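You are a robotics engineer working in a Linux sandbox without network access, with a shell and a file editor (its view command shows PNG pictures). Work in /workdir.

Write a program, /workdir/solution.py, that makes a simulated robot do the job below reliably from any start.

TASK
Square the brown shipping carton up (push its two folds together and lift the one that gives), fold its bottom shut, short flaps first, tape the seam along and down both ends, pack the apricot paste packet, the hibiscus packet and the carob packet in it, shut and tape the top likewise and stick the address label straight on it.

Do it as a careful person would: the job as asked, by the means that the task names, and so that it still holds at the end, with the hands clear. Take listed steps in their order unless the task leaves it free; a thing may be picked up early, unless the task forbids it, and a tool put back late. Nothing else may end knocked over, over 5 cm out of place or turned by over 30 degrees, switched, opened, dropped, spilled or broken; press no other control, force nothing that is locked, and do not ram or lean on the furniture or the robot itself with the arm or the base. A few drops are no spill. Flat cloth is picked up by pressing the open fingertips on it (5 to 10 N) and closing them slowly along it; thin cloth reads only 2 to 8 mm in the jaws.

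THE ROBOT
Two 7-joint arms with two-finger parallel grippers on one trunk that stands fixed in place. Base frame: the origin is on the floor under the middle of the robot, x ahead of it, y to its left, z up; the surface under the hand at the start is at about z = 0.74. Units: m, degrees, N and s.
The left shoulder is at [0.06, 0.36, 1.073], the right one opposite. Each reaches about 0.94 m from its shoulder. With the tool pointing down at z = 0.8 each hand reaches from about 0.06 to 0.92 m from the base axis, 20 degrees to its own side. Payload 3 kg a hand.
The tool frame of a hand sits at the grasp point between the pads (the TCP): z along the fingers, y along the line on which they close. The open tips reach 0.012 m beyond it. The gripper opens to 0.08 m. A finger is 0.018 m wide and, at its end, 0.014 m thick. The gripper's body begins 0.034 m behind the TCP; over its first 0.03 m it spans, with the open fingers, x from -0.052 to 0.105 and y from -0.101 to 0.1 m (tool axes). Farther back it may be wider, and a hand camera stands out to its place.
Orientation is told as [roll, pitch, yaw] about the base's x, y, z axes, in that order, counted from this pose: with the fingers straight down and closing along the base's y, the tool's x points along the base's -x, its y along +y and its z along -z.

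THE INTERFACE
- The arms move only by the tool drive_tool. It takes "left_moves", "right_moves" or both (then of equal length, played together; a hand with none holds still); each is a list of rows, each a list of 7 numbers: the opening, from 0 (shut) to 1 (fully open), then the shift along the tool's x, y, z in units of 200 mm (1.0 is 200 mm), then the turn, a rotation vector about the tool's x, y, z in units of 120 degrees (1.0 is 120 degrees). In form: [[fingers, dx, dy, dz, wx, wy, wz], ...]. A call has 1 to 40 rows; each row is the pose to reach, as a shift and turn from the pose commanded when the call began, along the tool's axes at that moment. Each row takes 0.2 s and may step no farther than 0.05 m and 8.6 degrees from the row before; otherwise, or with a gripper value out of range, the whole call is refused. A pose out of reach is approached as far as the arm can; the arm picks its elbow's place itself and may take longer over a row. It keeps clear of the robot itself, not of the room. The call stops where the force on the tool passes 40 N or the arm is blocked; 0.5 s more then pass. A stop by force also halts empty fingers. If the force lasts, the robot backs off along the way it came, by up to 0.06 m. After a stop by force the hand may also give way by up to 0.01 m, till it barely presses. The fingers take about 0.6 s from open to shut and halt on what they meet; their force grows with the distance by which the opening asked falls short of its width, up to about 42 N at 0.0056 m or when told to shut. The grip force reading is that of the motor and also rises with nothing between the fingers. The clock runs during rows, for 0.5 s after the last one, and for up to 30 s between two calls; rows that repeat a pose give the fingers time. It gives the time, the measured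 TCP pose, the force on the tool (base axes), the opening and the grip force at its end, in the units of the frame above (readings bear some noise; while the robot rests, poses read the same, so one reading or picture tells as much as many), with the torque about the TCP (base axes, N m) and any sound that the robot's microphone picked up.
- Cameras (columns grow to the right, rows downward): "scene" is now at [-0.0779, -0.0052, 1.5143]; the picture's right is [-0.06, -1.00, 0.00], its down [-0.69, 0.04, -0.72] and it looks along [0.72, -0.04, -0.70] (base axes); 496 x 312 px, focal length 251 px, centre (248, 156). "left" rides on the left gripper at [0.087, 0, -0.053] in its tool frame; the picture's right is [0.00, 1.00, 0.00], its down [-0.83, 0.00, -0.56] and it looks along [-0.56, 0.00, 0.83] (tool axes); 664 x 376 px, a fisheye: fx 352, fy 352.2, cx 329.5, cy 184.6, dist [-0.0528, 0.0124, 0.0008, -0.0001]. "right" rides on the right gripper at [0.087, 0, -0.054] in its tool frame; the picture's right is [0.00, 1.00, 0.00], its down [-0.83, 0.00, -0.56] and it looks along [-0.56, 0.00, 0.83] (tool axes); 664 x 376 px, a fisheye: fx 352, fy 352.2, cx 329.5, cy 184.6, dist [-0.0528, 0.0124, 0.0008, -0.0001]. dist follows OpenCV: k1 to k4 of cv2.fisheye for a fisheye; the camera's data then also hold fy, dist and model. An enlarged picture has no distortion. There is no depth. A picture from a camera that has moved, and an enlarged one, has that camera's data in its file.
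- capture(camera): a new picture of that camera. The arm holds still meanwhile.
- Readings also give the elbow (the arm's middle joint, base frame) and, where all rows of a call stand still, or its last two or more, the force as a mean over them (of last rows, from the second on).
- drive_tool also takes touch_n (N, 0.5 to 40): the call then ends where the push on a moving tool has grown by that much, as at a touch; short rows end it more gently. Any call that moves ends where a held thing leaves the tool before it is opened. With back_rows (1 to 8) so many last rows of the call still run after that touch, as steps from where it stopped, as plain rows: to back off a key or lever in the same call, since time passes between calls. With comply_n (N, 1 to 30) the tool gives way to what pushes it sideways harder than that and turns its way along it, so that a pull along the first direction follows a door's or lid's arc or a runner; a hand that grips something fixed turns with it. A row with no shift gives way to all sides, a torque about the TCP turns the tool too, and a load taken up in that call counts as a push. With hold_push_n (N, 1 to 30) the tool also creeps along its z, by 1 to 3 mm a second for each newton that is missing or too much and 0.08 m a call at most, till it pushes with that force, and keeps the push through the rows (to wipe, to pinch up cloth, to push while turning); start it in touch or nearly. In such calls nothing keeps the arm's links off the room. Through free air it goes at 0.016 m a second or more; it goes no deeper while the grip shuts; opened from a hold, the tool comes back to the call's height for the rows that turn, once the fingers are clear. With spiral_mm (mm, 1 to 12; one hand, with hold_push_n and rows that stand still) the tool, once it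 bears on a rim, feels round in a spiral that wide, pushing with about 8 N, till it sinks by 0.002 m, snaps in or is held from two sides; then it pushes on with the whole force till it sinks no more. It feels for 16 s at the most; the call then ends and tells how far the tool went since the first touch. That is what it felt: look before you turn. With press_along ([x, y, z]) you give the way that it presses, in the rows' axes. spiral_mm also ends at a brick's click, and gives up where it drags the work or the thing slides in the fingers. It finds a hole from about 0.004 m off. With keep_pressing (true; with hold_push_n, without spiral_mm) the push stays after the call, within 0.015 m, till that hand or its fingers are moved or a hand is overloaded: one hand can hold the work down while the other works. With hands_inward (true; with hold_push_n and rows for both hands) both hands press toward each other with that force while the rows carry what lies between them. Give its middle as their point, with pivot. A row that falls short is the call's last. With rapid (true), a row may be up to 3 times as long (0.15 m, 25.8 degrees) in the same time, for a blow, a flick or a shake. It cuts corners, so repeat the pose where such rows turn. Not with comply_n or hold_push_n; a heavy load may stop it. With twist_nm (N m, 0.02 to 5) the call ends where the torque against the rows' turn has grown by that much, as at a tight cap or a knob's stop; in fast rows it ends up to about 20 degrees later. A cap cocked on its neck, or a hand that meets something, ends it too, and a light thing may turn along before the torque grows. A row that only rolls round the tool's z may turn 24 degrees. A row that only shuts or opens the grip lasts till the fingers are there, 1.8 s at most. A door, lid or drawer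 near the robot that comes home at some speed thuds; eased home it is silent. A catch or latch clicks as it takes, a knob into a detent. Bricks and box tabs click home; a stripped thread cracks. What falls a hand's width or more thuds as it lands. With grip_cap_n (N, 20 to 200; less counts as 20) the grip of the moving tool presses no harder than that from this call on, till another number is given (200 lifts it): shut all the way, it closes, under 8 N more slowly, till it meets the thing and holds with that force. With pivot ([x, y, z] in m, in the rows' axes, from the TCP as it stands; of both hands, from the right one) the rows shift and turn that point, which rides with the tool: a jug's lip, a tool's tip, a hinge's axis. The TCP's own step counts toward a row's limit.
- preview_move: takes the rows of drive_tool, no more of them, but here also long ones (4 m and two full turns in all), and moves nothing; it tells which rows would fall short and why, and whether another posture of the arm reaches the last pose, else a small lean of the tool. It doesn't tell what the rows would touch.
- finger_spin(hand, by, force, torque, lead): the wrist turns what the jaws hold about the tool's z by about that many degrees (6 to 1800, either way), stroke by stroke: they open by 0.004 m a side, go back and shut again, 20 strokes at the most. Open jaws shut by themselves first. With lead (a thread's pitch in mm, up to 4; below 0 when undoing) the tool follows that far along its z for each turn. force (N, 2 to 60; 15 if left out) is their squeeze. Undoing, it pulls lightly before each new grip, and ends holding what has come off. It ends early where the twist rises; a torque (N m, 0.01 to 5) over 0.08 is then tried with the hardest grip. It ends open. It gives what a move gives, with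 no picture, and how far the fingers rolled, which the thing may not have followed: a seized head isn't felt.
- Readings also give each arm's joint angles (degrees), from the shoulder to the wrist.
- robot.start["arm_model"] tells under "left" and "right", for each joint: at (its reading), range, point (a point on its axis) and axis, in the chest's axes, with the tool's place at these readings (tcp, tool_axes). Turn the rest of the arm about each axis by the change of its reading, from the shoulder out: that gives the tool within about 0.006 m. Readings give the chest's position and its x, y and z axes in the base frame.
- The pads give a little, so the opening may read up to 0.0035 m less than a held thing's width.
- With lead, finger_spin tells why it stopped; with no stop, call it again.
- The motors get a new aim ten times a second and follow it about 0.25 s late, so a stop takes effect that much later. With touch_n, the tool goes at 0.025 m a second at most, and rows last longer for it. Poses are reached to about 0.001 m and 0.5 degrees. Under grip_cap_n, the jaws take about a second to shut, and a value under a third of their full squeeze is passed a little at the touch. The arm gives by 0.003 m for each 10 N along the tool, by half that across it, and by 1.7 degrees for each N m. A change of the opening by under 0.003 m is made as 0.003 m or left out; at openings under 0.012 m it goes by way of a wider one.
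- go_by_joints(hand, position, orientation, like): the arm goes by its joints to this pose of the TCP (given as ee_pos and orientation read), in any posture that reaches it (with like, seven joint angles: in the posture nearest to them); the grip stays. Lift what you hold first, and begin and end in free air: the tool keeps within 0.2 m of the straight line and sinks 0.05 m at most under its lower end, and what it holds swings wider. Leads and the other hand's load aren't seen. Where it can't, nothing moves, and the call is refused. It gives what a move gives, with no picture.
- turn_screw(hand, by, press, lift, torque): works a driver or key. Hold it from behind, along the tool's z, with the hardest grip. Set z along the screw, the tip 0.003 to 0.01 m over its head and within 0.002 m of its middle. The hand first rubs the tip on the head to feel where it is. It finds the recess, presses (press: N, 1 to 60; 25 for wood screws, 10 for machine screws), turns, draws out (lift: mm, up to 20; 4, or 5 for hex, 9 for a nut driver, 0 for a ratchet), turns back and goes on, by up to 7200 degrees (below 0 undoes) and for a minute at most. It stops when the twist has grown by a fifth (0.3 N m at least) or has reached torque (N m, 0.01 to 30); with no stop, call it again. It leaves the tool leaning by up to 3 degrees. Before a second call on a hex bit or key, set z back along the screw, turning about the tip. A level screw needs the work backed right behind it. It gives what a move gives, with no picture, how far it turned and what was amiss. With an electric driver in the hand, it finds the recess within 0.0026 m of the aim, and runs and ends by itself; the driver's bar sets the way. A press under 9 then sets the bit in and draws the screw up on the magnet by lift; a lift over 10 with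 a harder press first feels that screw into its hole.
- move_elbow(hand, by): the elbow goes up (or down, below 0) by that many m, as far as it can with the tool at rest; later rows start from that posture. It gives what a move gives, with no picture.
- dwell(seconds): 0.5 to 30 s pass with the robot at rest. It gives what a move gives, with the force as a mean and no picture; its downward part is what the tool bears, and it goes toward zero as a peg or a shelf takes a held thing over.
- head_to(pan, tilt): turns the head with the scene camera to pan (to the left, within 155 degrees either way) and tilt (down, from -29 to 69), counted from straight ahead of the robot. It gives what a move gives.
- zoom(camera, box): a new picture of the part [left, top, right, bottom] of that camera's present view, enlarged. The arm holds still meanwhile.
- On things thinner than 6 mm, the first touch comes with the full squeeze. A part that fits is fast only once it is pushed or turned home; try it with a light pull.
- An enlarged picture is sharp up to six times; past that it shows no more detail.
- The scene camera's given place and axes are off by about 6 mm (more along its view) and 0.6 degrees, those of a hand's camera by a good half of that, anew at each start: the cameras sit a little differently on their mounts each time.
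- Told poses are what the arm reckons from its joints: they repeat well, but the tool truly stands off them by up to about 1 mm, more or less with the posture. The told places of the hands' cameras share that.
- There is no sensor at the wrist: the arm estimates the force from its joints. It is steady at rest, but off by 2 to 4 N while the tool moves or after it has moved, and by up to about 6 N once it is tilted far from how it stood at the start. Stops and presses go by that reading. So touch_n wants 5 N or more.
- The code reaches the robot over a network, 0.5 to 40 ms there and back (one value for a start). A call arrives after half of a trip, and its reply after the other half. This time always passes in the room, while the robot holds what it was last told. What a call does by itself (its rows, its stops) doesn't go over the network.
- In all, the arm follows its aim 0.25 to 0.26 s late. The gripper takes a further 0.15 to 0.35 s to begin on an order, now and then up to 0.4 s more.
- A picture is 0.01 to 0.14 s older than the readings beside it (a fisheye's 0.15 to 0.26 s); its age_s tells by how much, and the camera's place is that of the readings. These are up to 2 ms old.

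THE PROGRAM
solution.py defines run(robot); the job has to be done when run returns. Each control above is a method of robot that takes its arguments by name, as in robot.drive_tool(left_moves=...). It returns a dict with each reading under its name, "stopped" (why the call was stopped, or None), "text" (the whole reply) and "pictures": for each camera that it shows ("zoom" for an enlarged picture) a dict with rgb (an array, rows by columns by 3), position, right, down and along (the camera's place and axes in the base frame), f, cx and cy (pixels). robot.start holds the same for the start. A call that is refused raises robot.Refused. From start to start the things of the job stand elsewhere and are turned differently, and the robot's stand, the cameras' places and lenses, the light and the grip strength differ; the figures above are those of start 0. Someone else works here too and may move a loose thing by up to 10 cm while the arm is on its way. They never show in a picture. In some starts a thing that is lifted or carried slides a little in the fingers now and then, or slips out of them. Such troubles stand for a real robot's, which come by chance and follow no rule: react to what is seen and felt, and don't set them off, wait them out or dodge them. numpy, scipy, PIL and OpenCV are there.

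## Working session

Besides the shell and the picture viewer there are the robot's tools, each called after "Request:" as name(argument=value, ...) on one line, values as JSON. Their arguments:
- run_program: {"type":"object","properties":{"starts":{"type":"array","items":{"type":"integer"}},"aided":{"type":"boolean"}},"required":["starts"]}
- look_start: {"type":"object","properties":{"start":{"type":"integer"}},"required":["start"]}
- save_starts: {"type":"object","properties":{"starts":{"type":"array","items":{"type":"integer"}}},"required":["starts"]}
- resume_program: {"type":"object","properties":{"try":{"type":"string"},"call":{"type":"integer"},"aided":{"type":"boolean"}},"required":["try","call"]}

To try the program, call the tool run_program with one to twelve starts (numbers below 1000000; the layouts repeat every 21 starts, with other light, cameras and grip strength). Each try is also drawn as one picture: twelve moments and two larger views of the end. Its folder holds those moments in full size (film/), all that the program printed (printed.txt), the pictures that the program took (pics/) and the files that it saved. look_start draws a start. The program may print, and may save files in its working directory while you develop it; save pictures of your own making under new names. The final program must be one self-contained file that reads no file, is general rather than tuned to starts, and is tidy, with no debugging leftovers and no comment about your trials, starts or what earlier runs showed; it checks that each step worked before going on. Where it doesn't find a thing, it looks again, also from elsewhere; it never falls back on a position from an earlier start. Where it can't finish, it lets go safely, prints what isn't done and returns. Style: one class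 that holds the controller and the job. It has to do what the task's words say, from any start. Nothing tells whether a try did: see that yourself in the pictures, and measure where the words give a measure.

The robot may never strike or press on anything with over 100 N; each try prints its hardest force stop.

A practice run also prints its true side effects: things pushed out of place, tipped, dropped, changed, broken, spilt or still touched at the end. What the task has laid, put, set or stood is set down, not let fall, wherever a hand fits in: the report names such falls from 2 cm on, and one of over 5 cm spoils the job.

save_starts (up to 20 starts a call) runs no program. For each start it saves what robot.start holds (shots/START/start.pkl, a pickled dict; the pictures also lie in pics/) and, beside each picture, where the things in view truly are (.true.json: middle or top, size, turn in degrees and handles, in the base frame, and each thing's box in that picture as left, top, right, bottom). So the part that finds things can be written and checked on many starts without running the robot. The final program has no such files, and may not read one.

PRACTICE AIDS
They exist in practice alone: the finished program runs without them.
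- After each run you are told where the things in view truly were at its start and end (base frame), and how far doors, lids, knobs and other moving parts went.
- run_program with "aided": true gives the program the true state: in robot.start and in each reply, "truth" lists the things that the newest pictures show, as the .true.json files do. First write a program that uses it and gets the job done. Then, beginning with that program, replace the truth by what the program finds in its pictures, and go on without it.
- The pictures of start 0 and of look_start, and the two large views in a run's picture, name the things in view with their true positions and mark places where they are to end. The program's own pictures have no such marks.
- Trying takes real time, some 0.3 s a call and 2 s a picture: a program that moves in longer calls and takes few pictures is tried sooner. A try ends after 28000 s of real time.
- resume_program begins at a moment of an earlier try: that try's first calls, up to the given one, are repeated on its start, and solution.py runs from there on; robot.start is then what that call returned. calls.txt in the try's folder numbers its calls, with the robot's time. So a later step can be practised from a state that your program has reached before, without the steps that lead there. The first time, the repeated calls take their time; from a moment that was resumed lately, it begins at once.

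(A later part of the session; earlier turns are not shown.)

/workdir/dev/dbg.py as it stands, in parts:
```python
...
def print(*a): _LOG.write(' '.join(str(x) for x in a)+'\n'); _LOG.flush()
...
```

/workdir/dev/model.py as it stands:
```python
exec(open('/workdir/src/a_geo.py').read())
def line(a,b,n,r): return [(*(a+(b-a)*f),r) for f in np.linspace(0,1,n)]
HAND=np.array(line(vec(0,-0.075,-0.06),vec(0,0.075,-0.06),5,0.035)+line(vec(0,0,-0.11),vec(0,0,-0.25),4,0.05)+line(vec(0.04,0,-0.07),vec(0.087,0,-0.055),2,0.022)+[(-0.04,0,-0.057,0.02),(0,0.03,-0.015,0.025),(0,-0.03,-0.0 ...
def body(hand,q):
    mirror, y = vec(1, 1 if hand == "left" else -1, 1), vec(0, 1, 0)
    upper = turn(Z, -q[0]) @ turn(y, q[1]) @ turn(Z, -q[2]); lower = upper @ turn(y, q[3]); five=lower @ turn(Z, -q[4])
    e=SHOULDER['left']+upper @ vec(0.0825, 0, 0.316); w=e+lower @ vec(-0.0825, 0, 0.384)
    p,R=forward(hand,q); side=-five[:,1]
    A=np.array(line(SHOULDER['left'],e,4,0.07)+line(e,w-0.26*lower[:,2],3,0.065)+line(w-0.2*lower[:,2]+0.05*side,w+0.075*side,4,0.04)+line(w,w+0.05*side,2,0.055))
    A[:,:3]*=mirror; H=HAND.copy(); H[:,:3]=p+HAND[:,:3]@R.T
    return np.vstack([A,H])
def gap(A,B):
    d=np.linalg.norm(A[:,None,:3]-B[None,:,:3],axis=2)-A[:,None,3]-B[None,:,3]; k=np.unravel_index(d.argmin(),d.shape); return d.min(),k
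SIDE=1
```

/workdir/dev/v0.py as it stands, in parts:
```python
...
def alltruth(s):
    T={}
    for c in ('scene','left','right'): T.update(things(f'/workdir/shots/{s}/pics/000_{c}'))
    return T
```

```bash
cd /workdir; cat src/b_move.py; cat src/c_steps.py
```

```text
TABLE = 0.74
HALF_LONG, HALF_WIDE, WALL, FLAP, BOARD = 0.105, 0.07, 0.101, 0.07, 0.0035
ROLLER, GRIP, GUN_TILT = vec(0.141, -0.05, 0), vec(-0.058, -0.016, 0.007), -10


class Failed(Exception):
    """A step that did not work and cannot be made good."""


class Job:
    def __init__(self, robot):
        self.robot = robot
        self.state = robot.start
        self.walls = []
        self.aim = {hand: self.pose(hand) for hand in HANDS}
        self.jaws = {hand: min(1.0, self.state[hand + "_opening"] / 0.08) for hand in HANDS}

    # ---------------------------------------------------------------- the arms

    def pose(self, hand):
        R = Rotation.from_euler("xyz", self.state[hand + "_orientation"], degrees=True).as_matrix()
        return vec(*self.state[hand + "_ee_pos"]), R @ TOOL_DOWN

    def force(self, hand):
        return vec(*self.state[hand + "_wrist_force"])

    def torque(self, hand):
        return vec(*self.state[hand + "_torque"])

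    def wait(self, seconds):
        self.state = self.robot.dwell(seconds=seconds)

    def rows(self, hand, path):
        p0, R0 = self.aim[hand]
        return [[float(jaws), *(R0.T @ (p - p0) / 0.2).tolist(),
                 *(Rotation.from_matrix(R0.T @ R).as_rotvec() / math.radians(120)).tolist()] for p, R, jaws in path]

    def follow(self, ways, step=0.04, swing=7.5, rest=0, **options):
        """Drives the hands through equally long lists of (position, axes[, opening]); tells if they got there."""
        paths = {hand: [] for hand in ways}
        last = {hand: (*self.aim[hand], self.jaws[hand]) for hand in ways}
        for goals in zip(*ways.values()):
            legs, count = {}, 1
            for hand, goal in zip(ways, goals):
                p0, R0, jaws = last[hand]
                p, R, jaws = last[hand] = (*goal, jaws)[:3]
                w = Rotation.from_matrix(R0.T @ R).as_rotvec()
                legs[hand] = p0, R0, p - p0, w, jaws
                count = max(count, math.ceil(np.linalg.norm(p - p0) / step),
                            math.ceil(math.degrees(np.linalg.norm(w)) / swing))
            for hand, (p0, R0, shift, w, jaws) in legs.items():
                paths[hand] += [(p0 + shift * k / count, R0 @ Rotation.from_rotvec(w * k / count).as_matrix(), jaws)
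                                for k in range(1, count + 1)]
        for hand in paths:
            paths[hand] += [last[hand]] * rest
        for first in range(0, len(next(iter(paths.values()))), 40):
            parts = {hand: path[first:first + 40] for hand, path in paths.items()}
            self.state = self.robot.drive_tool(
                **{hand + "_moves": self.rows(hand, part) for hand, part in parts.items()}, **options)
            short = bool(self.state["stopped"]) or "out of reach" in self.state["text"]
            for hand, part in parts.items():
                self.jaws[hand] = part[-1][2]
                self.aim[hand] = self.pose(hand) if short or "hold_push_n" in options else part[-1][:2]
            if short:
                return False
        return True

    def move(self, goals, **options):
        return self.follow({hand: [goal] for hand, goal in goals.items()}, **options)

    def shift(self, shifts, **options):
        return self.move({hand: (self.aim[hand][0] + by, self.aim[hand][1]) for hand, by in shifts.items()}, **options)

    def grip(self, hands, opening, rest=3):
        self.move({hand: (*self.aim[hand], opening) for hand in hands}, rest=rest)

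    def posture(self, hand, p, R, near=None):
        """The easiest posture for a pose, clear of the walls and close to the given one, if any: strain and angles."""
        q, tilt, elbow, wrist = postures(hand, p, R)
        if not len(q):
            return math.inf, None
        cost = strains(q, tilt)
        for point, normal in self.walls:
            cost += (np.clip(0.16 - (elbow - point) @ normal, 0, None) / 0.015) ** 2
            cost += (np.clip(0.09 - (wrist - point) @ normal, 0, None) / 0.015) ** 2
        if near is not None:
            cost += (np.clip(abs(q - near)[:, 4:].max(1) - 45, 0, None) / 30) ** 2
        return cost.min(), q[cost.argmin()]

    def swing_to(self, hand, p, R, near=None):
        """Takes a hand through free air to a pose, in the easiest posture for it."""
        start, goal = vec(*self.state[hand + "_joint angles"]), self.posture(hand, p, R, near)[1]
        if goal is None:
            raise Failed(f"the {hand} hand cannot reach {np.round(p, 2)}")
        parts, low = 1 + int(abs(goal - start)[:6].max() / 50), min(p[2], self.aim[hand][0][2])
        for k in range(1, parts + 1):
            like = start + (goal - start) * k / parts
            via, turned = (p, R) if k == parts else forward(hand, like)
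            angles = Rotation.from_matrix(turned @ TOOL_DOWN).as_euler("xyz", degrees=True)
            self.state = self.robot.go_by_joints(hand=hand, position=[via[0], via[1], max(via[2], low)],
                                                 orientation=angles.tolist(), like=like.tolist())
            self.aim[hand] = self.pose(hand)

    def approach(self, goals, height=1.05):
        """Brings the hands over their goals, turned as needed there, and down to them."""
        self.shift({hand: Z * max(0, height - self.aim[hand][0][2]) for hand in goals})
        for hand, (p, R, *_) in goals.items():
            self.swing_to(hand, flat(p) + Z * max(height, p[2]), R, self.posture(hand, p, R)[1])
        return self.move(goals)

    def park(self, *hands):
        """Lifts the hands and takes them to their own sides, out of the head camera's view."""
        self.shift({hand: Z * max(0, 1.08 - self.aim[hand][0][2]) for hand in hands})
        for hand in hands:
            self.swing_to(hand, SHOULDER[hand] + vec(0.42, 0, 0.05), TOOL_DOWN)

    # ---------------------------------------------------------------- the carton

    def square(self, a, u, run=0.08):
        """a: the middle of the fold on the table at the left; u: from there towards the other fold."""
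        slanted = leaning(-u, 8)

        def base(angle):
            return a + u * min(run, 2 * HALF_WIDE * (1 - cos(angle)))

        def stop(angle, push):
            lean = np.interp(angle, (40, 68), (0, 23))
            p, R = placing(base(angle) + push * u + (0.001 + 0.018 * sin(lean)) * Z, leaning(u, lean, -1), (-0.009, 0, 0.012))
            corner = p + R @ vec(-0.052, 0, -0.04) - base(angle)
            return p - u * max(0, corner @ u - corner[2] * cos(angle) / max(sin(angle), 0.01) + BOARD - push), R

        def fold(angle, push, press=0.0):
            corner = base(angle) + 2 * HALF_LONG * u + 2 * HALF_WIDE * (cos(angle) * u + sin(angle) * Z)
            return placing(corner - push * u + (0.004 + 0.004 * max(0, cos(angle)) - press) * Z, slanted, (0.009, 0, 0.012))

        self.approach({"left": (stop(0, -0.01)[0] + 0.04 * Z, stop(0, 0)[1], 0.7),
                       "right": (fold(0, -0.01)[0] + 0.04 * Z, slanted, 0.7)}, 0.95)
        self.move({"left": stop(0, -0.008), "right": fold(0, -0.008)}, step=0.012)
        self.move({"left": stop(0, 0.017), "right": fold(0, 0.017)}, step=0.004)
        arc = ((4, .017), (7, .016), (11, .012), (15, .008), (20, .005), (30, .003), (40, .002), (50, .002),
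               (60, .002), (68, .002), (75, .002))
        self.follow({"left": [stop(*s) for s in arc], "right": [fold(*s, 0.002 * (s[0] > 55)) for s in arc]}, step=0.007)
        self.log("at 75")
        arc = ((80, 0.005), (85, 0.008), (90, 0.008))
        self.follow({"left": [stop(s[0], 0.002) for s in arc], "right": [fold(s[0], 0.002, s[1]) for s in arc]}, step=0.005)
        self.log("pressed")
        self.shift({"left": 0.05 * Z - 0.03 * u})
        self.shift({"left": 0.17 * Z - 0.1 * u})
        self.log("free")
        self.follow({"right": [fold(angle, 0.002, 0.008 - (angle - 90) / 9000) for angle in range(95, 136, 5)]}, step=0.008)
        self.log("over")
        self.wait(5)
        self.log("held")
        self.follow({"right": [fold(angle, 0, -0.001) for angle in range(130, 79, -10)]}, step=0.012)
        self.shift({"right": 0.03 * Z + 0.02 * u})

    def tumble(self, start, end, k, end_k, half, outline, cone=50, lean=50):
        """Clamps the carton along k (towards the left hand) at start, turns its near side up and sets it down at end."""
        def clamp(angle, gap, lift=None):
            across = turn(Z, wrap(yaw_of(end_k) - yaw_of(k)) * angle / 90) @ k
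            d = -Z * cos(cone - angle) - left_of(across) * sin(cone - angle)
            depth = max(x * sin(angle) - z * cos(angle) for x, z in outline)
            centre = flat(start + (end - start) * angle / 90) + Z * (TABLE + depth + (lift or 0))
            return {hand: (*placing(centre - n * (half + gap), axes(n * sin(lean) + d * cos(lean), d * sin(lean) - n * cos(lean)),
                                    (-0.009, 0, 0.012)), 0.6) for hand, n in (("left", -across), ("right", across))}

        self.approach(clamp(0, 0.015))
        self.move(clamp(0, -0.005), step=0.004)
        self.log("clamped")
        ways = [clamp(angle, -0.005, 0.015) for angle in (0, 0, *range(6, 91, 6))]
        self.follow({hand: [way[hand] for way in ways] for hand in HANDS}, step=0.02)
        self.log("turned")
        self.move(clamp(90, -0.005, 0.0005), step=0.004)
        self.log("down")
        self.move(clamp(90, 0.02), step=0.005)

    def short_flaps(self, centre, k, rim):
        hinge = rim - BOARD

        def push(along, up, jaws=1.0):
            goals = {}
            for hand, n in (("left", -k), ("right", k)):
                R = axes(n * sin(20) - Z * cos(20), left_of(k))
                finger = (0, (0.007 + 0.04 * jaws) * np.sign(R[:, 1] @ n), 0.012)
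                goals[hand] = (*placing(flat(centre) + n * (along - HALF_LONG) + Z * (hinge + up), R, finger), jaws)
            return goals

        self.approach(push(-0.075, 0.022, 0.2), 1.08)
        ways = [push(*s) for s in ((-0.05, 0.024, 0.2), (-0.03, 0.038, 0.6), (-0.008, 0.045), (0.02, 0.04), (0.033, 0.025), (0.038, 0.005), (0.038, -0.01), (0.034, -0.022), (0.026, -0.027))]
        self.follow({hand: [way[hand] for way in ways] for hand in HANDS}, step=0.006)
        self.log("short")
        self.wait(10)
        self.log("held")
        self.move(push(0.035, 0.04), step=0.012)
        self.move(push(-0.02, 0.1))

    def slide(self, hand, centre, out, half, hinge, bend, to_centre, angle):
        """Takes the carton by the flap on its side towards out and slides it to another place, turning it by angle."""
        def pinch(f, camera):
            n = turn(Z, angle * f) @ out
            up = Z * cos(bend) + n * sin(bend)
            p = flat(centre + (to_centre - centre) * f) + n * (half + BOARD / 2) + Z * hinge + up * (FLAP - 0.014)
            return p, axes(-up, camera * left_of(n))

        camera = min((1, -1), key=lambda c: sum(self.posture(hand, *pinch(f, c))[0] for f in (0, 0.5, 1)))
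        p, R = pinch(0, camera)
        self.approach({hand: (p - 0.045 * R[:, 2], R, 0.6)})
        self.move({hand: (p, R)}, step=0.015)
        self.grip([hand], 0, 5)
        self.log("pinched")
        self.follow({hand: [pinch(f, camera) for f in np.linspace(0, 1, 9)[1:]]}, step=0.015, swing=5)
        self.grip([hand], 0.5)
        self.shift({hand: -0.06 * self.aim[hand][1][:, 2]})

    def long_flaps(self, centre, u, rim):
        def push(angle, r=0.048):
            goals = {}
            for hand, n in (("left", -left_of(u)), ("right", left_of(u))):
                point = (flat(centre) + n * (r * sin(angle) - BOARD * cos(angle) - HALF_WIDE)
                         + Z * (rim + r * cos(angle) + BOARD * sin(angle)))
                goals[hand] = (*placing(point, leaning(n, 38, -1), (0.009 if angle > 52 else -0.009, 0, 0.012)), 0.7)
            return goals

        self.approach(push(-70, 0.08), 1.08)
        ways = [push(angle) for angle in range(-45, 91, 15)]
        self.follow({hand: [way[hand] for way in ways] for hand in HANDS}, step=0.007)
        self.log("long")
        self.wait(10)
        self.log("held")
        self.follow({hand: [way[hand] for way in ways[:4:-1]] for hand in HANDS}, step=0.012)

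    # ---------------------------------------------------------------- the tape gun

    def take_gun(self, origin, a):
        b = left_of(a)
        R = axes(-Z * cos(GUN_TILT) + a * sin(GUN_TILT), -a)
        p = origin + GRIP[0] * a + GRIP[1] * b + GRIP[2] * Z
        R = turn(a, 10) @ R
        self.approach({"left": (p - 0.07 * R[:, 2], R, 0.7)}, 0.98)
        self.move({"left": (p, R)}, step=0.015)
        self.move({"left": (p, R, 0)}, rest=5, grip_cap_n=200)
        self.log("gun", "l", True)
        self.shift({"left": 0.05 * Z - 0.01 * b}, step=0.01)
        self.shift({"left": 0.25 * Z - 0.15 * b})

    def gun_pose(self, roller, t, lean):
        a, b = -Z * cos(lean) - t * sin(lean), -t * cos(lean) + Z * sin(lean)
        G = np.column_stack([a, b, np.cross(a, b)])
        return roller + G @ (GRIP - ROLLER), axes(-G[:, 2] * cos(GUN_TILT) + a * sin(GUN_TILT), -a)

    def return_gun(self, origin, a):
        b = left_of(a)
        R = turn(a, 10) @ axes(-Z * cos(GUN_TILT) + a * sin(GUN_TILT), -a)
        p = origin + GRIP[0] * a + GRIP[1] * b + GRIP[2] * Z
        self.swing_to("left", vec(0.68, 0.25, 1.2), R, self.posture("left", p, R)[1])
        self.follow({"left": [(p + 0.2 * Z - 0.1 * b, R), (p + 0.04 * Z, R)]})
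        self.move({"left": (p + 0.003 * Z, R)}, step=0.005)
        self.log("gun down", "l", True)
        self.grip(["left"], 0.7)
        self.shift({"left": -0.08 * R[:, 2]})

    def tape(self, centre, t, top, leg):
        radius, n = 0.0125, left_of(t)
        end = HALF_LONG + BOARD + radius
        off = np.zeros(3)

        def gun(s, h, lean):
            return self.gun_pose(centre + s * t + (top + h) * Z + off, t, lean)

        def roll(*points):
            self.follow({"left": [gun(*point) for point in points]}, step=0.003)

        def felt(s, h, lean):
            """Shifts the path to where the roller really stands."""
            (p, R), (p0, R0) = self.pose("left"), self.gun_pose(np.zeros(3), t, 0)
            return p - R @ R0.T @ p0 - (centre + s * t + (top + h) * Z)

        def press_wall(point, way):
            roll(point)
            free = self.torque("left") @ n
            for _ in range(12):
                missing = 5.5 - (self.torque("left") @ n - free) * (way @ t) / 0.16
                lg("wall %.1f" % missing)
                if missing < 0.4:
                    return
                off[:] += way * min(0.003, 0.001 * missing)
                roll(point)
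            raise Failed("the roller did not find the carton's end")

        def press_top(point, free):
            for _ in range(8):
                roll(point)
                missing = 7.5 - (self.force("left")[2] - free)
                lg("top %.1f" % missing)
                off[2] -= 0.0004 * missing * (abs(missing) > 2)
                if missing < 2:
                    return
            raise Failed("the roller did not find the carton's top")

        def hold(s, R, tip):
            self.approach({"right": (*placing(centre + s * t - 0.1 * n + (top + 0.08) * Z, R, tip), 1)}, top + 0.12)
            self.move({"right": placing(centre + s * t + (top + 0.06) * Z, R, tip)})
            free = self.force("right")[2]
            for depth in (0.004, 0.007, 0.01, 0.013):
                self.move({"right": placing(centre + s * t + (top - depth) * Z, R, tip)}, step=0.006)
                lg("hold")
                if self.force("right")[2] - free > 14:
                    break

        lg = tapelog(self, centre, t, top)
        self.move({"left": (vec(0.68, 0.25, 1.2), self.aim["left"][1])})
        self.swing_to("left", *gun(-0.16, 0.08, -10), self.posture("left", *gun(0, 0, 20))[1])
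        self.follow({"left": [gun(-0.15, 0, -25), gun(-0.14, -leg, -25)]}, step=0.02)
        hold(0.052, leaning(turn(Z, 55) @ t, 45), (-0.009, 0, 0.012))
        off[:] = -0.005 * t
        press_wall((-end, -leg, -25), t)
        roll((-end, -0.004, -25))
        lg("up")
        off[:] = t * (felt(-end, 0, -25) @ t)
        roll((-end - 0.001, 0.004, -25), (-end + 0.005, radius + 0.003, -25), (-0.1, radius + 0.004, -25))
        lg("corner")
        free = self.force("left")[2]
        press_top((-0.1, radius, -25), free)
        roll((-0.075, radius, -25))
        self.shift({"right": 0.03 * Z}, step=0.01)
        self.shift({"right": 0.05 * Z - 0.15 * n})
        for s, lean in ((-0.045, -10), (-0.015, 5), (0.015, 20), (0.045, 35), (0.075, 50), (0.098, 50)):
            press_top((s, radius, lean), free)
        hold(-0.055, leaning(t, 0, -1), (0, 0, 0.012))
        off[2] = felt(0, radius, 50)[2]
        roll((0.104, radius, 50), (end - 0.005, radius + 0.002, 50), (end + 0.006, 0.004, 50), (end + 0.006, -0.012, 50))
        off[:] += 0.006 * t
        press_wall((end, -0.012, 50), -t)
        roll((end, -leg - 0.006, 50))
        lg("down")
        off[:] += 0.004 * t
        roll((end, -leg - 0.006, 50))
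        self.move({"left": gun(end, -leg - 0.006, 36)}, swing=2)
        lg("cut")
        self.move({"left": gun(end + 0.035, -leg, 36)}, step=0.004)
        self.move({"left": gun(end + 0.035, 0.05, 36)}, step=0.01)
        self.shift({"right": 0.05 * Z})
        self.shift({"right": 0.05 * Z - 0.2 * n})

    def spread(self, centre, k, half, hinge, angle):
        """Bends the two flaps that stand across k outwards."""
        def push(bend, r=0.052):
            goals = {}
            for hand, n in (("left", k), ("right", -k)):
                point = centre + n * (half + r * sin(bend)) + Z * (hinge + r * cos(bend))
                goals[hand] = (*placing(point, leaning(-n, 22, -1), (0.009, 0, 0.012)), 0.6)
            return goals

        self.approach({hand: (p + 0.05 * Z, R, jaws) for hand, (p, R, jaws) in push(-16).items()})
        ways = [push(bend) for bend in (-16, *range(0, angle + 1, 15))]
        self.follow({hand: [way[hand] for way in ways] for hand in HANDS}, step=0.008)
        self.log("spread")
        self.wait(4)
        self.follow({hand: [way[hand] for way in ways[:1:-1]] for hand in HANDS}, step=0.015)
        self.shift({hand: 0.08 * Z for hand in HANDS})

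    def pack(self, top, along, centre, u, place, roll, height):
        R = leaning(along, 20)
        p = top - 0.006 * Z
        self.approach({"left": (p + 0.05 * Z, R, 0.85)}, 0.98)
        self.log("over", "l", True)
        self.move({"left": (p, R)}, step=0.012)
        self.move({"left": (p, R, 0)}, rest=5, grip_cap_n=20)
        self.log("packet", "l", True)
        if not self.shift({"left": 0.04 * Z}, step=0.008):
            return False
        self.log("lifted", "l", True)
        across = -left_of(u)
        R = turn(across, roll) @ leaning(across, 20)
        goal = centre + place * u + 0.008 * across + (TABLE + height) * Z
        if not self.follow({"left": [(flat(p) - 0.05 * u + Z * 0.97, self.aim["left"][1]), (flat(goal) + Z * 0.97, R), (goal + 0.08 * Z, R)]}):
            return False
        self.move({"left": (goal, R)}, step=0.008)
        self.log("in", "l", True)
        self.grip(["left"], 0.76, 4)
        self.shift({"left": 0.05 * Z}, step=0.015)
        self.shift({"left": 0.14 * Z})
        return True

    def label(self, middle, d, centre, t, top):
        third = 0.038

        def pinch(bend, d, lean):
            return placing(bend, axes(d * sin(lean) - Z * cos(lean), left_of(d)), (0, 0, 0.033))

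        def laying(slope):
            edge = place + 1.5 * third * t
            return pinch(edge + (2 * third + 0.001 * (1 - slope / 45)) * (Z * sin(slope) - t * cos(slope)), t, 45 + slope / 3)

        bend, place = middle - d * third / 2, centre - 0.004 * t - 0.028 * left_of(t) + top * Z
        self.approach({"right": (*pinch(bend - 0.04 * d, d, 55), 0.8)}, 0.98)
        self.move({"right": pinch(bend, d, 55)}, step=0.008)
        self.move({"right": (*pinch(bend, d, 55), 0)}, rest=5, grip_cap_n=200)
        self.log("shut", "r", True)
        self.follow({"right": [pinch(bend + f * d + h * Z, d, 55) for f, h in ((0.002, 0.015), (0.012, 0.04), (0.03, 0.075), (0.02, 0.13))]}, step=0.005)
        p, R = laying(45)
        self.follow({"right": [(p + 0.05 * Z, R), (p + 0.008 * Z, R)]}, step=0.015)
        self.see(place)
        self.follow({"right": [laying(slope) for slope in (45, 36, 27)]}, step=0.003)
        self.see(place)
        self.follow({"right": [laying(slope) for slope in (18, 9, 0)]}, step=0.003)
        self.log("laid", "r", True)
        self.shift({"right": -0.002 * Z}, step=0.002)
        self.log("laid", "r", True)
        self.see(place)
        p, R = self.aim["right"]
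        self.move({"right": (p + 0.003 * Z, R, 0.16)}, rest=3)
        self.see(place)
        self.shift({"right": -0.025 * R[:, 2]}, step=0.003)
        self.see(place)
        self.shift({"right": 0.06 * Z}, step=0.01)
        self.see(place)
        R = leaning(t, 0, -1)
        self.approach({"right": (place + 0.06 * Z + 0.045 * t, R, 0.45)}, 0.95)
        for s in (0.045, 0.02, 0, -0.025, -0.047):
            self.follow({"right": [placing(place + s * t + h * Z, R, (0, 0, 0.012)) for h in ((0.04,) if s < -0.01 else ()) + (0.01, -0.003)]}, step=0.006)
            self.log("dab", "r")
            self.shift({"right": 0.015 * Z})
        self.park("right")
        self.see(place)
```

```bash
cd /workdir; cat dev/dbg.py dev/mk.sh dev/out.sh dev/vis.py dev/v0.py; for f in 1 2 6 7 8 9 11; do echo "--- f$f"; cat dev/f$f.py; done; cat dev/t10.py dev/t14.py; ls shots/0 shots/0/pics; cat shots/0/pics/000_scene.true.json | head -c 2500; ls runs | tail -5
```

```text
# ---- development helpers
from PIL import Image
_LOG=open('log.txt','w')
def print(*a): _LOG.write(' '.join(str(x) for x in a)+'\n'); _LOG.flush()
def truth(out): return {t['name'].replace('brown shipping carton','C').strip():t for t in out.get('truth',[])}
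def project(pic,P):
    d=np.asarray(P,float)-pic['position']; x,y,z=d@pic['right'],d@pic['down'],d@pic['along']
    if pic.get('model')=='fisheye':
        r=np.hypot(x,y)+1e-12; t=np.arctan2(r,z); k=pic['dist']; td=t*(1+k[0]*t**2+k[1]*t**4+k[2]*t**6+k[3]*t**8)
        return np.stack([pic['cx']+pic['f']*td*x/r,pic['cy']+pic['fy']*td*y/r],-1)
    return np.stack([pic['cx']+pic['f']*x/z,pic['cy']+pic['f']*y/z],-1)
class Spy:
    def __init__(s,r): s.r=r; s.start=r.start; s.Refused=r.Refused; s.n=0
    def __getattr__(s,name):
        def f(**kw):
            s.n+=1; out=getattr(s.r,name)(**kw)
            note=[l[:130] for l in out['text'].split('\n') if name in('drive_tool','go_by_joints') and not l.startswith(('left_','right_','time','chest','head','truth','left joints','right joints','stops so far'))]
            if note: print('   NOTE',s.n,name,note)
            return out
        return f
class Dev(Job):
    def __init__(s,robot): super().__init__(Spy(robot)); s.pics=[]
    def log(s,tag='',hands='lr',full=False):
        o=s.state; f=lambda a,k=1,n=0:'['+' '.join('%.*f'%(n,x*k) for x in a)+']'; T=truth(o)
        a=' '.join('%s=%.0f'%(''.join(w[0] for w in n.split()[1:]),t['now']) for n,t in sorted(T.items()) if 'now' in t and abs(t['now'])>1.5 and 'back wall' not in n)
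        if 'C' in T: a+=' C%s y%.0f t%s'%(f(T['C']['centre'],1000),T['C']['yaw'],T['C']['tilt'])
        print('#%d'%s.robot.n,tag,'t=%.0f'%o['time'],*['| %s %s F%s'%(h[0].upper(),f(o[h+'_ee_pos'],1000),f(o[h+'_wrist_force']))+(' op%.1f T%s q%s e%s'%(1000*o[h+'_opening'],f(o[h+'_torque'],1,2),f(o[h+'_joint angles']),f(o[h+'_elbow'],100)) if full else '') for h in HANDS if h[0] in hands],'|',a)
    def box(s):
        T=truth(s.robot.capture(camera='scene')); C=T['C']; u=heading(C['yaw']); c=flat(C['centre'])
        o=[flat(x.get('top',x.get('centre'))) for k,x in T.items() if k in('C inside','C back wall','C left wall','C right wall')][0]
        return c+left_of(u)*0.0722*np.sign(left_of(u)@(o-c)),u
    def snap(s,P,w=150,c='scene',flip=False):
        o=s.robot.capture(camera=c); s.state=o if 'left_ee_pos' in o else {**s.state,**o}; pic=o['pictures'][c]; u,v=project(pic,P); H,W=pic['rgb'].shape[:2]; h=w*H/W
        u=min(max(u,w/2),W-w/2); v=min(max(v,h/2),H-h/2)
        im=s.robot.zoom(camera=c,box=[int(b) for b in (u-w/2,v-h/2,u+w/2,v+h/2)])['pictures']['zoom']['rgb']
        s.pics.append(im[::-1,::-1].copy() if flip else im); s.sheet(); return truth(o)
    def sheet(s,cols=4,W=330):
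        ims=[Image.fromarray(p).resize((W,W*p.shape[0]//p.shape[1]),Image.LANCZOS) for p in s.pics]; H=max(i.size[1] for i in ims); cols=min(cols,len(ims))
        m=Image.new('RGB',(W*cols,H*((len(ims)+cols-1)//cols)))
        for k,i in enumerate(ims): m.paste(i,((k%cols)*W,(k//cols)*H))
        m.save('s.png')
def tapelog(j,c,t,top):
    n=left_of(t)
    def lg(tag):
        f=j.force('left'); g=j.force('right'); p,R=j.pose('left'); p0,R0=j.gun_pose(vec(0,0,0),t,0); P=p-R@R0.T@p0-c
        pa,Ra=j.aim['left']; A=pa-Ra@R0.T@p0-c
        T=truth(j.state); G=T.get('red tape gun'); C=T.get('C'); gg=np.round(1000*R.T@(G['centre']-p)) if G else None
        print(j.robot.n,tag,'s=%.1f(%.1f) n=%.1f h=%.1f(%.1f)'%(1000*P@t,1000*A@t,1000*P@n,1000*(P[2]-top),1000*(A[2]-top)),'F t%.1f z%.1f'%(f@t,f[2]),'T%.2f'%(vec(*j.state['left_torque'])@n),'op%.1f'%(1000*j.state['left_opening']),'R t%.1f z%.1f'%(g@t,g[2]),'gun',gg,'box %.0f'%(1000*(C['centre']-c)@t) if C else '')
    return lg
#!/bin/bash
cd /workdir; cat src/a_geo.py src/b_move.py src/c_steps.py dev/dbg.py dev/$1.py > solution.py; python3 -c "import ast;ast.parse(open('solution.py').read())"
#!/bin/bash
cd /workdir; R=$(ls -dt runs/* | head -1); sed 's/bbf=90 //;s/fbf=90 //;s/lbf=90 //;s/rbf=90 //;s/lw=88 //;s/rw=88 //' $R/log.txt | cut -c1-${1:-220} | head -${2:-60}; rm -f tmp/a.png; cp $R/s.png tmp/a.png 2>/dev/null
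import json,glob,os,sys
src=open('/workdir/dev/base.py').read().replace("_LOG=open('log.txt','w')","").replace("def print(*a)","def _p(*a)")
exec(src)
def load(path):
    path=path.replace('.png',''); d=json.load(open(path+'.json')); d={k:(np.array(v) if isinstance(v,list) else v) for k,v in d.items()}
    d['rgb']=np.array(Image.open(path+'.png').convert('RGB')); return d
def plane(pic,o,a,b_,ra,rb,res,grid=0.01):
    """picture of the plane o + s*a (right) + t*b (up)"""
    s=np.arange(ra[0],ra[1],res); t=np.arange(rb[1],rb[0],-res)
    P=o+s[None,:,None]*a+t[:,None,None]*b_
    uv=project(pic,P).astype(np.float32)
    im=cv2.remap(pic['rgb'],uv[...,0],uv[...,1],cv2.INTER_CUBIC)
    if grid:
        for k in range(int(np.ceil(ra[0]/grid)),int(ra[1]/grid)+1):
            for j in range(int(np.ceil(rb[0]/grid)),int(rb[1]/grid)+1):
                x,y=int(round((k*grid-ra[0])/res)),int(round((rb[1]-j*grid)/res))
                big=k%5==0 and j%5==0
                cv2.circle(im,(x,y),2 if big else 1,(0,255,255) if big else (255,255,255),-1)
                if big: cv2.putText(im,'%d,%d'%(k*grid*1000,j*grid*1000),(x+3,y-3),0,0.35,(0,255,255),1)
    return im
exec(open('/workdir/dev/vis.py').read())
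def things(path):
    d=json.load(open(path+'.true.json')); d=d if isinstance(d,list) else d['things']
    return {t['name'].replace('brown shipping carton','C').strip():t for t in d}
STARTS=sorted(int(s) for s in os.listdir('/workdir/shots'))
def alltruth(s):
    T={}
    for c in ('scene','left','right'): T.update(things(f'/workdir/shots/{s}/pics/000_{c}'))
    return T
--- f1
def run(robot):
    j=Dev(robot); T=truth(robot.start); c=flat(T['C']['centre'])+TABLE*Z; u=heading(T['C']['yaw']); v=left_of(u)
    j.park('right'); R=leaning(u,0,-1); p=c+0.07*u+0.024*Z
    j.approach({'left':(p+0.01*Z,R,1)},0.95); j.move({'left':(p-0.008*Z,R)},step=0.003); j.log('press','l')
    j.shift({'left':0.02*u},step=0.004); j.log('drag','l'); j.shift({'left':-0.02*u},step=0.004); j.log('drag','l'); j.shift({'left':0.05*Z}); j.park('left')
    T=truth(robot.capture(camera='scene')); c=flat(T['C']['centre'])+TABLE*Z
    j.square(c-HALF_LONG*u,u); T=j.snap(c+0.07*Z); j.log('squared')
    if T['C back wall']['now']>110: return
    c=flat(T['C']['centre'])+TABLE*Z; u=heading(T['C']['yaw']); end=vec(0.69,-0.03,0)
    j.tumble(c+0.09*Z,end,-u,HALF_LONG+BOARD,[(x,z) for x in (-0.1205,0.1205) for z in (-0.09,0.057)])
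    T=j.snap(end+0.86*Z); j.log('stood')
    c=flat(T['C']['centre']); u=heading(T['C']['yaw']); c=c-left_of(u)*(HALF_WIDE+BOARD/2)*np.sign(left_of(u)@(c-end)); print(c,T['C'])
    rim=TABLE+FLAP+WALL
    j.short_flaps(c,-u,rim); T=j.snap(c+rim*Z); j.log('short done')
    t=heading(25); to=vec(0.68,-0.03,0)
    j.shift({'right':vec(-0.05,-0.15,0.05)})
    j.slide('left',c,-u,to,t,rim+FLAP,1); T=j.snap(c+rim*Z); j.log('slid')
    j.long_flaps(to,t,rim); T=j.snap(c+rim*Z); j.log('long done')
--- f2
def run(robot):
    j=Dev(robot); j.robot.n=48; T=truth(robot.capture(camera='scene'))
    c=flat(T['C']['centre']); u=heading(T['C']['yaw']); c=c+left_of(u)*(HALF_WIDE+BOARD/2)
    rim=TABLE+FLAP+WALL
    j.short_flaps(c,-u,rim); T=j.snap(c+rim*Z); j.log('short done')
    t=heading(25); to=vec(0.68,-0.03,0); n=left_of(t)
    j.shift({'right':vec(-0.05,-0.15,0.05)})
    j.slide('left',c,-u,to,t,rim+FLAP,1); T=j.snap(c+rim*Z); j.log('slid')
    j.long_flaps(to,t,rim); j.shift({'left':0.08*Z+0.05*n,'right':0.08*Z-0.05*n}); T=j.snap(c+rim*Z); j.log('long done')
    j.park('right','left'); T=truth(robot.capture(camera='scene')); print(T.get('red tape gun'))
    T=T['red tape gun']; j.take_gun(vec(*T['centre'][:2],0.769),heading(T['yaw'])); j.log('has gun','l',True)
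    top=rim+BOARD
    j.swing_to('left',*j.gun_pose(to-0.16*t+(top+0.06)*Z,t,0)); j.log('over','l',True); T=j.snap(c+(rim+0.05)*Z,200); print(T.get('red tape gun'))
--- f6
def run(robot):
    j=Dev(robot); j.robot.n=170; j.jaws['left']=0
    j.shift({'left':0.1*Z}); j.park('right')
    j.return_gun(vec(0.897,0.298,0.769),heading(-91)); j.park('left')
    c,u=j.box(); t=u*np.sign(u[0]); print(c,t); j.snap(c+0.86*Z)
    end=vec(0.70,-0.03,0); y=heading(90)
    j.tumble(c,end,left_of(t),y,HALF_WIDE+BOARD,[(x,z) for x in (-0.1085,0.1085) for z in (-0.1,0.075)],45,55); j.snap(end+0.86*Z)
    j.tumble(end,end,y,y,HALF_WIDE+BOARD,[(x,z) for x in (-0.1,0.075) for z in (-0.1085,0.1085)]); j.snap(end+0.86*Z)
    c,u=j.box(); t=u*np.sign(u[0]); print(c,t); rim=TABLE+WALL+BOARD
    j.spread(c,left_of(t),HALF_WIDE,rim,75); j.snap(c+rim*Z); j.log('long spread')
--- f7
def run(robot):
    j=Dev(robot); j.robot.n=207; j.jaws={h:0.6 for h in HANDS}
    c,u=j.box(); t=u*np.sign(u[0]); rim=TABLE+WALL+BOARD
    j.shift({'left':0.25*Z+0.06*left_of(t),'right':0.25*Z-0.06*left_of(t)})
    j.spread(c,left_of(t),HALF_WIDE,rim,75); j.snap(c+rim*Z); j.log('long spread')
    j.park('right'); c,u=j.box(); t=u*np.sign(u[0]); to=vec(0.69,-0.03,0)
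    j.slide('left',c,-t,HALF_LONG,rim-BOARD,0,to,-90-yaw_of(t)); j.log('slid'); j.shift({'left':vec(0,0.1,0.1)})
    c,u=j.box(); u=u*np.sign(u[1]); print(c,u)
    j.spread(c,u,HALF_LONG,rim-BOARD,90); j.snap(c+rim*Z); j.log('short spread'); j.park('right','left')
    c,u=j.box(); u=u*np.sign(u[1]); T=truth(robot.capture(camera='scene')); print(c,u)
    for name,place,roll,h in (('apricot paste packet',-0.056,-25,0.06),('hibiscus packet',-0.006,0,0.074),('carob packet',0.058,25,0.068)):
        P=T[name]; j.pack(vec(*P['centre'][:2],P['foot_top_z'][1]),heading(P['yaw']),c,u,place,roll,h)
        X=j.snap(c+rim*Z,110); print(X.get(name)); j.log('packed','l')
--- f8
def run(robot):
    j=Dev(robot); j.robot.n=246; j.jaws={h:0.6 for h in HANDS}; j.walls=[(vec(0,0.535,0),-Y),(vec(0,-0.71,0),Y)]; rim=TABLE+WALL+BOARD
    c,u=j.box(); u=u*np.sign(u[1]); T0=truth(robot.capture(camera='scene')); print(c,u)
    for name,place,roll,h in (('apricot paste packet',-0.056,-25,0.06),('hibiscus packet',-0.006,0,0.074),('carob packet',0.058,25,0.068)):
        for k in range(3):
            P=truth(robot.capture(camera='scene')).get(name,T0[name])
            if j.pack(vec(*P['centre'][:2],P['foot_top_z'][1]),heading(P['yaw']),c,u,place,roll,h): break
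            j.grip(['left'],0.85); j.shift({'left':0.1*Z})
        else: return
        X_=j.snap(c+rim*Z,300,'left'); print(X_.get(name)); j.log('packed','l')
    j.park('left'); j.snap(c+rim*Z,110)
--- f9
def run(robot):
    j=Dev(robot); j.robot.n=342; j.jaws={'left':0,'right':0.7}; j.walls=[(vec(0,0.535,0),-Y),(vec(0,-0.71,0),Y)]; top=0.845
    c,u=j.box(); t=u*np.sign(u[0]); print(c,yaw_of(t))
    j.tape(c,t,top,0.038); j.snap(c+top*Z,110)
    j.shift({'left':0.1*Z}); j.park('right')
    j.return_gun(vec(0.897,0.298,0.769),heading(-91)); j.park('left'); T=j.snap(c+top*Z,110); print(T.get('address label')); print(T.get('red tape gun'))
    j.approach({"right":(c+0.2*t-0.08*left_of(t)+0.93*Z,leaning(-t,0,-1),1)},1.0); j.snap(c+0.11*t+0.8*Z,250,"right"); j.park("right")
--- f11
def run(robot):
    j=Dev(robot); j.robot.n=419; j.jaws={'left':0.7,'right':1}; j.walls=[(vec(0,0.535,0),-Y),(vec(0,-0.71,0),Y)]; top=0.845
    c,u=j.box(); t=u*np.sign(u[0]); print(c,yaw_of(t))
    j.approach({'left':(vec(0.62,0.28,0.92),leaning(-Y,25,-1),1)},1.0)
    j.approach({'left':(vec(0.62,0.22,0.9),leaning(-Y,35,-1),1)},0.9)
    def see(P): x=j.snap(P+0.02*Z,170,'left',True).get('address label'); print(x and (x['centre'],x['yaw'],x['tilt'],x['foot_top_z']))
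    j.see=see
    j.label(vec(0.637,-0.451,0.815),heading(17),c,t,top); j.park('left'); j.snap(c+top*Z,90)
__name__='x'; exec(open('/workdir/dev/t9.py').read())
GUN=np.array(line(vec(-0.14,-0.016,0),vec(-0.03,-0.016,0),5,0.017)+[(0.037+0.028*cos(a),0.006+0.028*sin(a),0,0.033) for a in range(0,360,60)]+[(0.141,-0.053,z,0.016) for z in(-0.015,0.015)]+[(0.1,-0.035,0,0.028)])
def gunbody(P,t,lean):
    a=-Z*cos(lean)-t*sin(lean); b=-t*cos(lean)+Z*sin(lean); G=np.column_stack([a,b,np.cross(a,b)]); B=GUN.copy(); B[:,:3]=P+(GUN[:,:3]-ROLLER)@G.T; return B
for yaw,c in ((25,(0.68,-0.03)),(20,(0.68,-0.03))):
  t=heading(yaw); C=vec(*c,0.74); top=0.175
  Ls=[]
  for x,z,l in ((-0.121,-0.05,-25),(-0.121,0,-25),(-0.07,0.0125,-25),(-0.04,0.0125,-25)):
    P=C+x*t+(top+z)*Z; k,q,_,_=best_posture('left',*gunpose(P,t,l,-10)); print(round(k,1),q.round()); Ls.append((body('left',q),gunbody(P,t,l)))
  for rot,lean in ((50,38),(50,46),(60,46)):
    p,R=placing(C+0.055*t+top*Z,leaning(turn(Z,rot)@t,lean,1),(-0.009,0,0.012))
    Q,tilt,e,w=postures('right',p,R); s=strains(Q,tilt)
    for k in np.argsort(s)[:24:4]:
        B=body('right',Q[k]); print(yaw,rot,lean,Q[k].round(),round(tilt[k]),round(s[k],1),[(round(1000*gap(L,B)[0]),round(1000*gap(G,B)[0])) for L,G in Ls])
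exec(open('/workdir/dev/model.py').read())
import pickle,json,glob
from PIL import Image
def project(pic,P):
    d=np.asarray(P,float)-pic['position']; x,y,z=d@pic['right'],d@pic['down'],d@pic['along']
    return np.stack([pic['cx']+pic['f']*x/z,pic['cy']+pic['f']*y/z],-1)
for n in range(21):
    s=pickle.load(open(f'shots/{n}/start.pkl','rb')); pic=s['pictures']['scene']
    T={}
    for f in glob.glob(f'shots/{n}/pics/*.true.json'):
        for t in json.load(open(f))['things']: T[t['name']]=t
    xs=np.arange(-0.2,1.6,0.004); ys=np.arange(-1.1,1.5,0.004); P=np.stack([*np.meshgrid(xs,ys,indexing='ij'),np.full((len(xs),len(ys)),0.74)],-1)
    uv=project(pic,P).astype(np.float32); im=cv2.remap(pic['rgb'],uv[...,0],uv[...,1],cv2.INTER_LINEAR).astype(float)+1
    g=((im[...,1]/im[...,0]>1.1)&(im[...,1]>=im[...,2]*0.98)&(im[...,1]>40)).astype(np.uint8); g=cv2.morphologyEx(g,cv2.MORPH_OPEN,np.ones((5,5),np.uint8))
    k,lab,st,_=cv2.connectedComponentsWithStats(g); pts=P[lab==1+st[1:,4].argmax()][:,:2]
    best=max((( (lambda d:-(np.percentile(d,30)-np.percentile(d,0.3)))(pts@heading(a)[:2]),a) for a in np.arange(-20,70,0.5)))
    (cx,cy),(w,h),a=cv2.minAreaRect((pts*1000).astype(np.float32)); a=wrap(a-20,90)+20
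    f=heading(a)[:2]; l=heading(a+90)[:2]; F,B=np.percentile(pts@f,[0.05,99.9]); Rr,L=np.percentile(pts@l,[0.02,99.98])
    o=''
    for name in ('packet tray','red tape gun','brown shipping carton','label feeder'):
        if name in T: c=np.array(T[name]['centre'][:2]); o+=' %s(%.2f,%.2f,%d)'%(name.split()[-1][:4],c@f-F,L-c@l,wrap(T[name]['yaw']-a+90))
    d=min([L-np.array(t['centre'][:2])@l for k,t in T.items() if k.endswith('packet')]+[9])
    print(n,'yaw %.0f front %.2f left %.2f width %.2f depth %.2f'%(a,F,L,L-Rr,B-F),o,'packet %.3f'%d)
shots/0:
pics
start.pkl

shots/0/pics:
000_left.json
000_left.png
000_left.true.json
000_right.json
000_right.png
000_right.true.json
000_scene.json
000_scene.png
000_scene.true.json
{"time_s": 0.0, "things": [{"name": "brown shipping carton", "centre": [0.688, 0.038, 0.742], "size": [0.21, 0.101, 0.004], "yaw": -85.0, "tilt": 0, "foot_top_z": [0.74, 0.743]}, {"name": "apricot paste packet", "centre": [0.73, 0.441, 0.759], "size": [0.112, 0.052, 0.03], "yaw": -1.0, "tilt": 0, "foot_top_z": [0.744, 0.774], "box": [123, 144, 144, 167]}, {"name": "brown shipping carton inside", "top": [0.643, 0.034, 0.813], "size": [0.198, 0.128], "yaw": -85.0}, {"name": "hibiscus packet", "centre": [0.729, 0.356, 0.764], "size": [0.1, 0.052, 0.04], "yaw": -1.0, "tilt": 0, "foot_top_z": [0.744, 0.784], "box": [143, 143, 163, 166]}, {"name": "carob packet", "centre": [0.727, 0.271, 0.762], "size": [0.09, 0.05, 0.036], "yaw": -1.0, "tilt": 0, "foot_top_z": [0.744, 0.78], "box": [165, 144, 181, 164]}, {"name": "address label", "centre": [0.637, -0.451, 0.815], "size": [0.076, 0.114, 0.0], "yaw": -73.0, "tilt": 0, "foot_top_z": [0.814, 0.816], "box": [332, 142, 365, 165]}, {"name": "brown shipping carton back wall", "centre": [0.7, -0.102, 0.751], "moves":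 "turns", "axis": [-1.0, -0.09, 0.0], "pivot": [0.709, -0.206, 0.749], "now": 178.0, "shut_open": [90.0, 0.0], "box": [234, 146, 287, 168]}, {"name": "brown shipping carton back bottom flap", "centre": [0.614, -0.109, 0.751], "handles": [[0.59, -0.145, 0.751]], "moves": "turns", "axis": [0.09, -1.0, 0.0], "pivot": [0.65, -0.106, 0.751], "now": 0.0, "shut_open": [90.0, 0.0], "box": [238, 162, 290, 181]}, {"name": "brown shipping carton back top flap", "centre": [0.786, -0.094, 0.751], "handles": [[0.813, -0.092, 0.751]], "moves": "turns", "axis": [-0.09, 1.0, 0.0], "pivot": [0.75, -0.097, 0.751], "now": 0.0, "shut_open": [90.0, 0.0], "box": [234, 136, 280, 151]}, {"name": "packet tray", "centre": [0.729, 0.356, 0.746], "size": [0.27, 0.15, 0.012], "yaw": -91.0, "tilt": 0, "foot_top_z": [0.74, 0.752], "box": [118, 144, 188, 171]}, {"name": "brown shipping carton front bottom flap", "centre": [0.602, 0.03, 0.742], "handles": [[0.572, 0.062, 0.742]], "moves": "turns", "axis": [-0.09, 1.0, 0.0], "pivot": [0.637, 0.033, 0.742], "now": 0.0, "shut_open": [90.0, 0.0], "box": [204, 169, 256, 186]}, {"name": "brown shipping carton left wall", "centre": [0.685, 0.073, 0.748], "moves": "turns", "axis": [-1.0, -0.09, 0.0], "pivot": [0.691, 0.003, 0.749], "now": 2.0, "shut_open": [90.0, 0.0], "box": [203, 152, 237, 172]}, {"name": "brown shipping carton front top flap", "centre": [0.774, 0.045, 0.742], "handles": [[0.801, 037_start0
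038_start0
039_start0
040_start0
041_start0
```

View /workdir/start0/pics/000_scene.png

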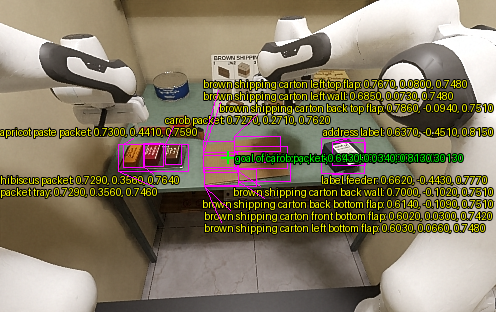

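```bash
cd /workdir; cat > dev/t16.py <<'E'
exec(open('/workdir/dev/v0.py').read())
for s in range(21):
    T=alltruth(s); o='%2d'%s
    for n in ('C','packet tray','red tape gun','label feeder'):
        if n in T: o+=' %s(%.2f,%.2f,%d)'%(n.split()[-1][:4],*T[n]['centre'][:2],T[n]['yaw'])
    o+=' | '+' '.join('%s(%.2f,%.2f h%.2f)'%(n.split()[-1][:4],*t['centre'][:2],t['foot_top_z'][1]-0.74) for n,t in T.items() if not n.startswith('C') and 'packet' not in n and n not in('red tape gun','label feeder','address label') and 'foot_top_z' in t)
    print(o)
E
python3 dev/t16.py; python3 dev/t14.py | cut -c1-55
```

```text
 0 C(0.69,0.04,-85) tray(0.73,0.36,-91) feed(0.66,-0.44,-73) | 
 1 C(0.64,0.33,55) tray(0.38,0.60,153) gun(0.50,0.78,-51) feed(0.82,0.18,-59) | 
 2 C(0.75,0.00,-89) tray(0.67,0.27,-85) gun(0.87,0.35,-93) feed(0.73,-0.34,-114) | 
 3 C(0.75,-0.04,-97) tray(0.71,0.28,-96) feed(0.71,-0.41,-66) | 
 4 C(0.56,0.43,-45) tray(0.33,0.65,-48) gun(0.46,0.83,-59) | 
 5 C(0.74,-0.02,-84) tray(0.73,0.33,81) feed(0.71,-0.36,-62) | 
 6 C(0.69,-0.01,-95) tray(0.68,0.26,-85) feed(0.65,-0.38,-99) | 
 7 C(0.73,-0.01,-94) tray(0.67,0.35,98) feed(0.67,-0.39,-105) | 
 8 C(0.69,-0.05,-64) tray(0.68,0.28,-114) feed(0.70,-0.44,-74) | 
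 9 C(0.69,0.01,-103) tray(0.69,0.31,-100) feed(0.74,-0.32,-76) | 
10 C(0.72,-0.11,-79) tray(0.68,0.23,-105) gun(0.91,0.28,-91) feed(0.71,-0.42,-82) | 
11 C(0.74,-0.07,-90) tray(0.72,0.25,83) feed(0.71,-0.41,-90) | 
12 C(0.71,-0.01,-110) tray(0.69,0.35,-84) feed(0.67,-0.34,-91) | 
13 C(0.74,-0.01,-90) tray(0.70,0.30,-112) feed(0.71,-0.36,-90) | 
14 C(0.70,0.09,-78) tray(0.70,0.43,81) feed(0.68,-0.31,-56) | 
15 C(0.70,0.03,-87) tray(0.69,0.34,-74) gun(0.89,0.30,-96) feed(0.67,-0.42,-66) | 
16 C(0.59,0.39,-44) tray(0.35,0.61,-51) gun(0.48,0.78,-45) | 
17 C(0.76,0.01,-107) tray(0.68,0.36,-67) feed(0.71,-0.36,-90) | 
18 C(0.74,0.06,-103) tray(0.69,0.33,102) gun(0.90,0.39,-88) feed(0.67,-0.32,-116) | 
19 C(0.74,-0.07,-90) tray(0.70,0.28,-90) feed(0.71,-0.41,-90) | 
20 C(0.74,-0.07,-90) tray(0.70,0.28,-90) gun(0.90,0.29,-90) feed(0.71,-0.41,-90) | 
0 yaw -3 front 1.03 left 0.47 width 0.14 depth 0.13  tr
1 yaw 45 front 0.53 left 0.15 width 0.91 depth 0.83  tr
2 yaw 0 front 0.55 left 0.60 width 0.79 depth 0.86  tra
3 yaw 0 front 0.56 left 0.36 width 1.08 depth 0.85  tra
4 yaw 47 front 0.52 left 0.23 width 1.02 depth 0.65  tr
5 yaw -1 front 0.59 left -0.03 width 0.63 depth 0.51  t
6 yaw -1 front 0.52 left 0.55 width 0.68 depth 0.84  tr
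7 yaw -12 front 0.97 left 0.49 width 0.14 depth 0.08  t
8 yaw -1 front 0.53 left 0.53 width 1.24 depth 0.82  tr
9 yaw -24 front 0.24 left 0.93 width 0.83 depth 0.94  t
10 yaw 0 front 0.55 left 0.55 width 1.26 depth 0.86  tr
11 yaw 1 front 0.54 left 0.55 width 1.27 depth 0.86  tr
12 yaw 0 front 0.52 left 0.62 width 1.24 depth 0.83  tr
13 yaw 0 front 0.54 left 0.59 width 1.25 depth 0.84  tr
14 yaw 0 front 0.55 left 0.65 width 0.75 depth 0.87  tr
15 yaw 1 front 0.54 left -0.22 width 0.49 depth 0.56  t
16 yaw 44 front 0.56 left 0.52 width 0.56 depth 0.71  t
17 yaw -0 front 0.55 left 0.61 width 1.26 depth 0.86  t
18 yaw -14 front 0.63 left 0.73 width 1.17 depth 0.66  
19 yaw -1 front 0.54 left 0.55 width 0.77 depth 0.83  t
20 yaw 0 front 0.53 left 0.53 width 1.26 depth 0.84  tr
```

```bash
cd /workdir; cat > dev/t17.py <<'E'
from PIL import Image
import sys
ss=[int(x) for x in sys.argv[1:]]
m=Image.new('RGB',(496*3,312*len(ss)))
for r,s in enumerate(ss):
    for k,c in enumerate(('left','scene','right')):
        im=Image.open(f'shots/{s}/pics/000_{c}.png'); m.paste(im.resize((496,496*im.size[1]//im.size[0])),(496*k,312*r))
m.save('tmp/a.png')
E
python3 dev/t17.py 1 4 2
```

```text
(no output)
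```

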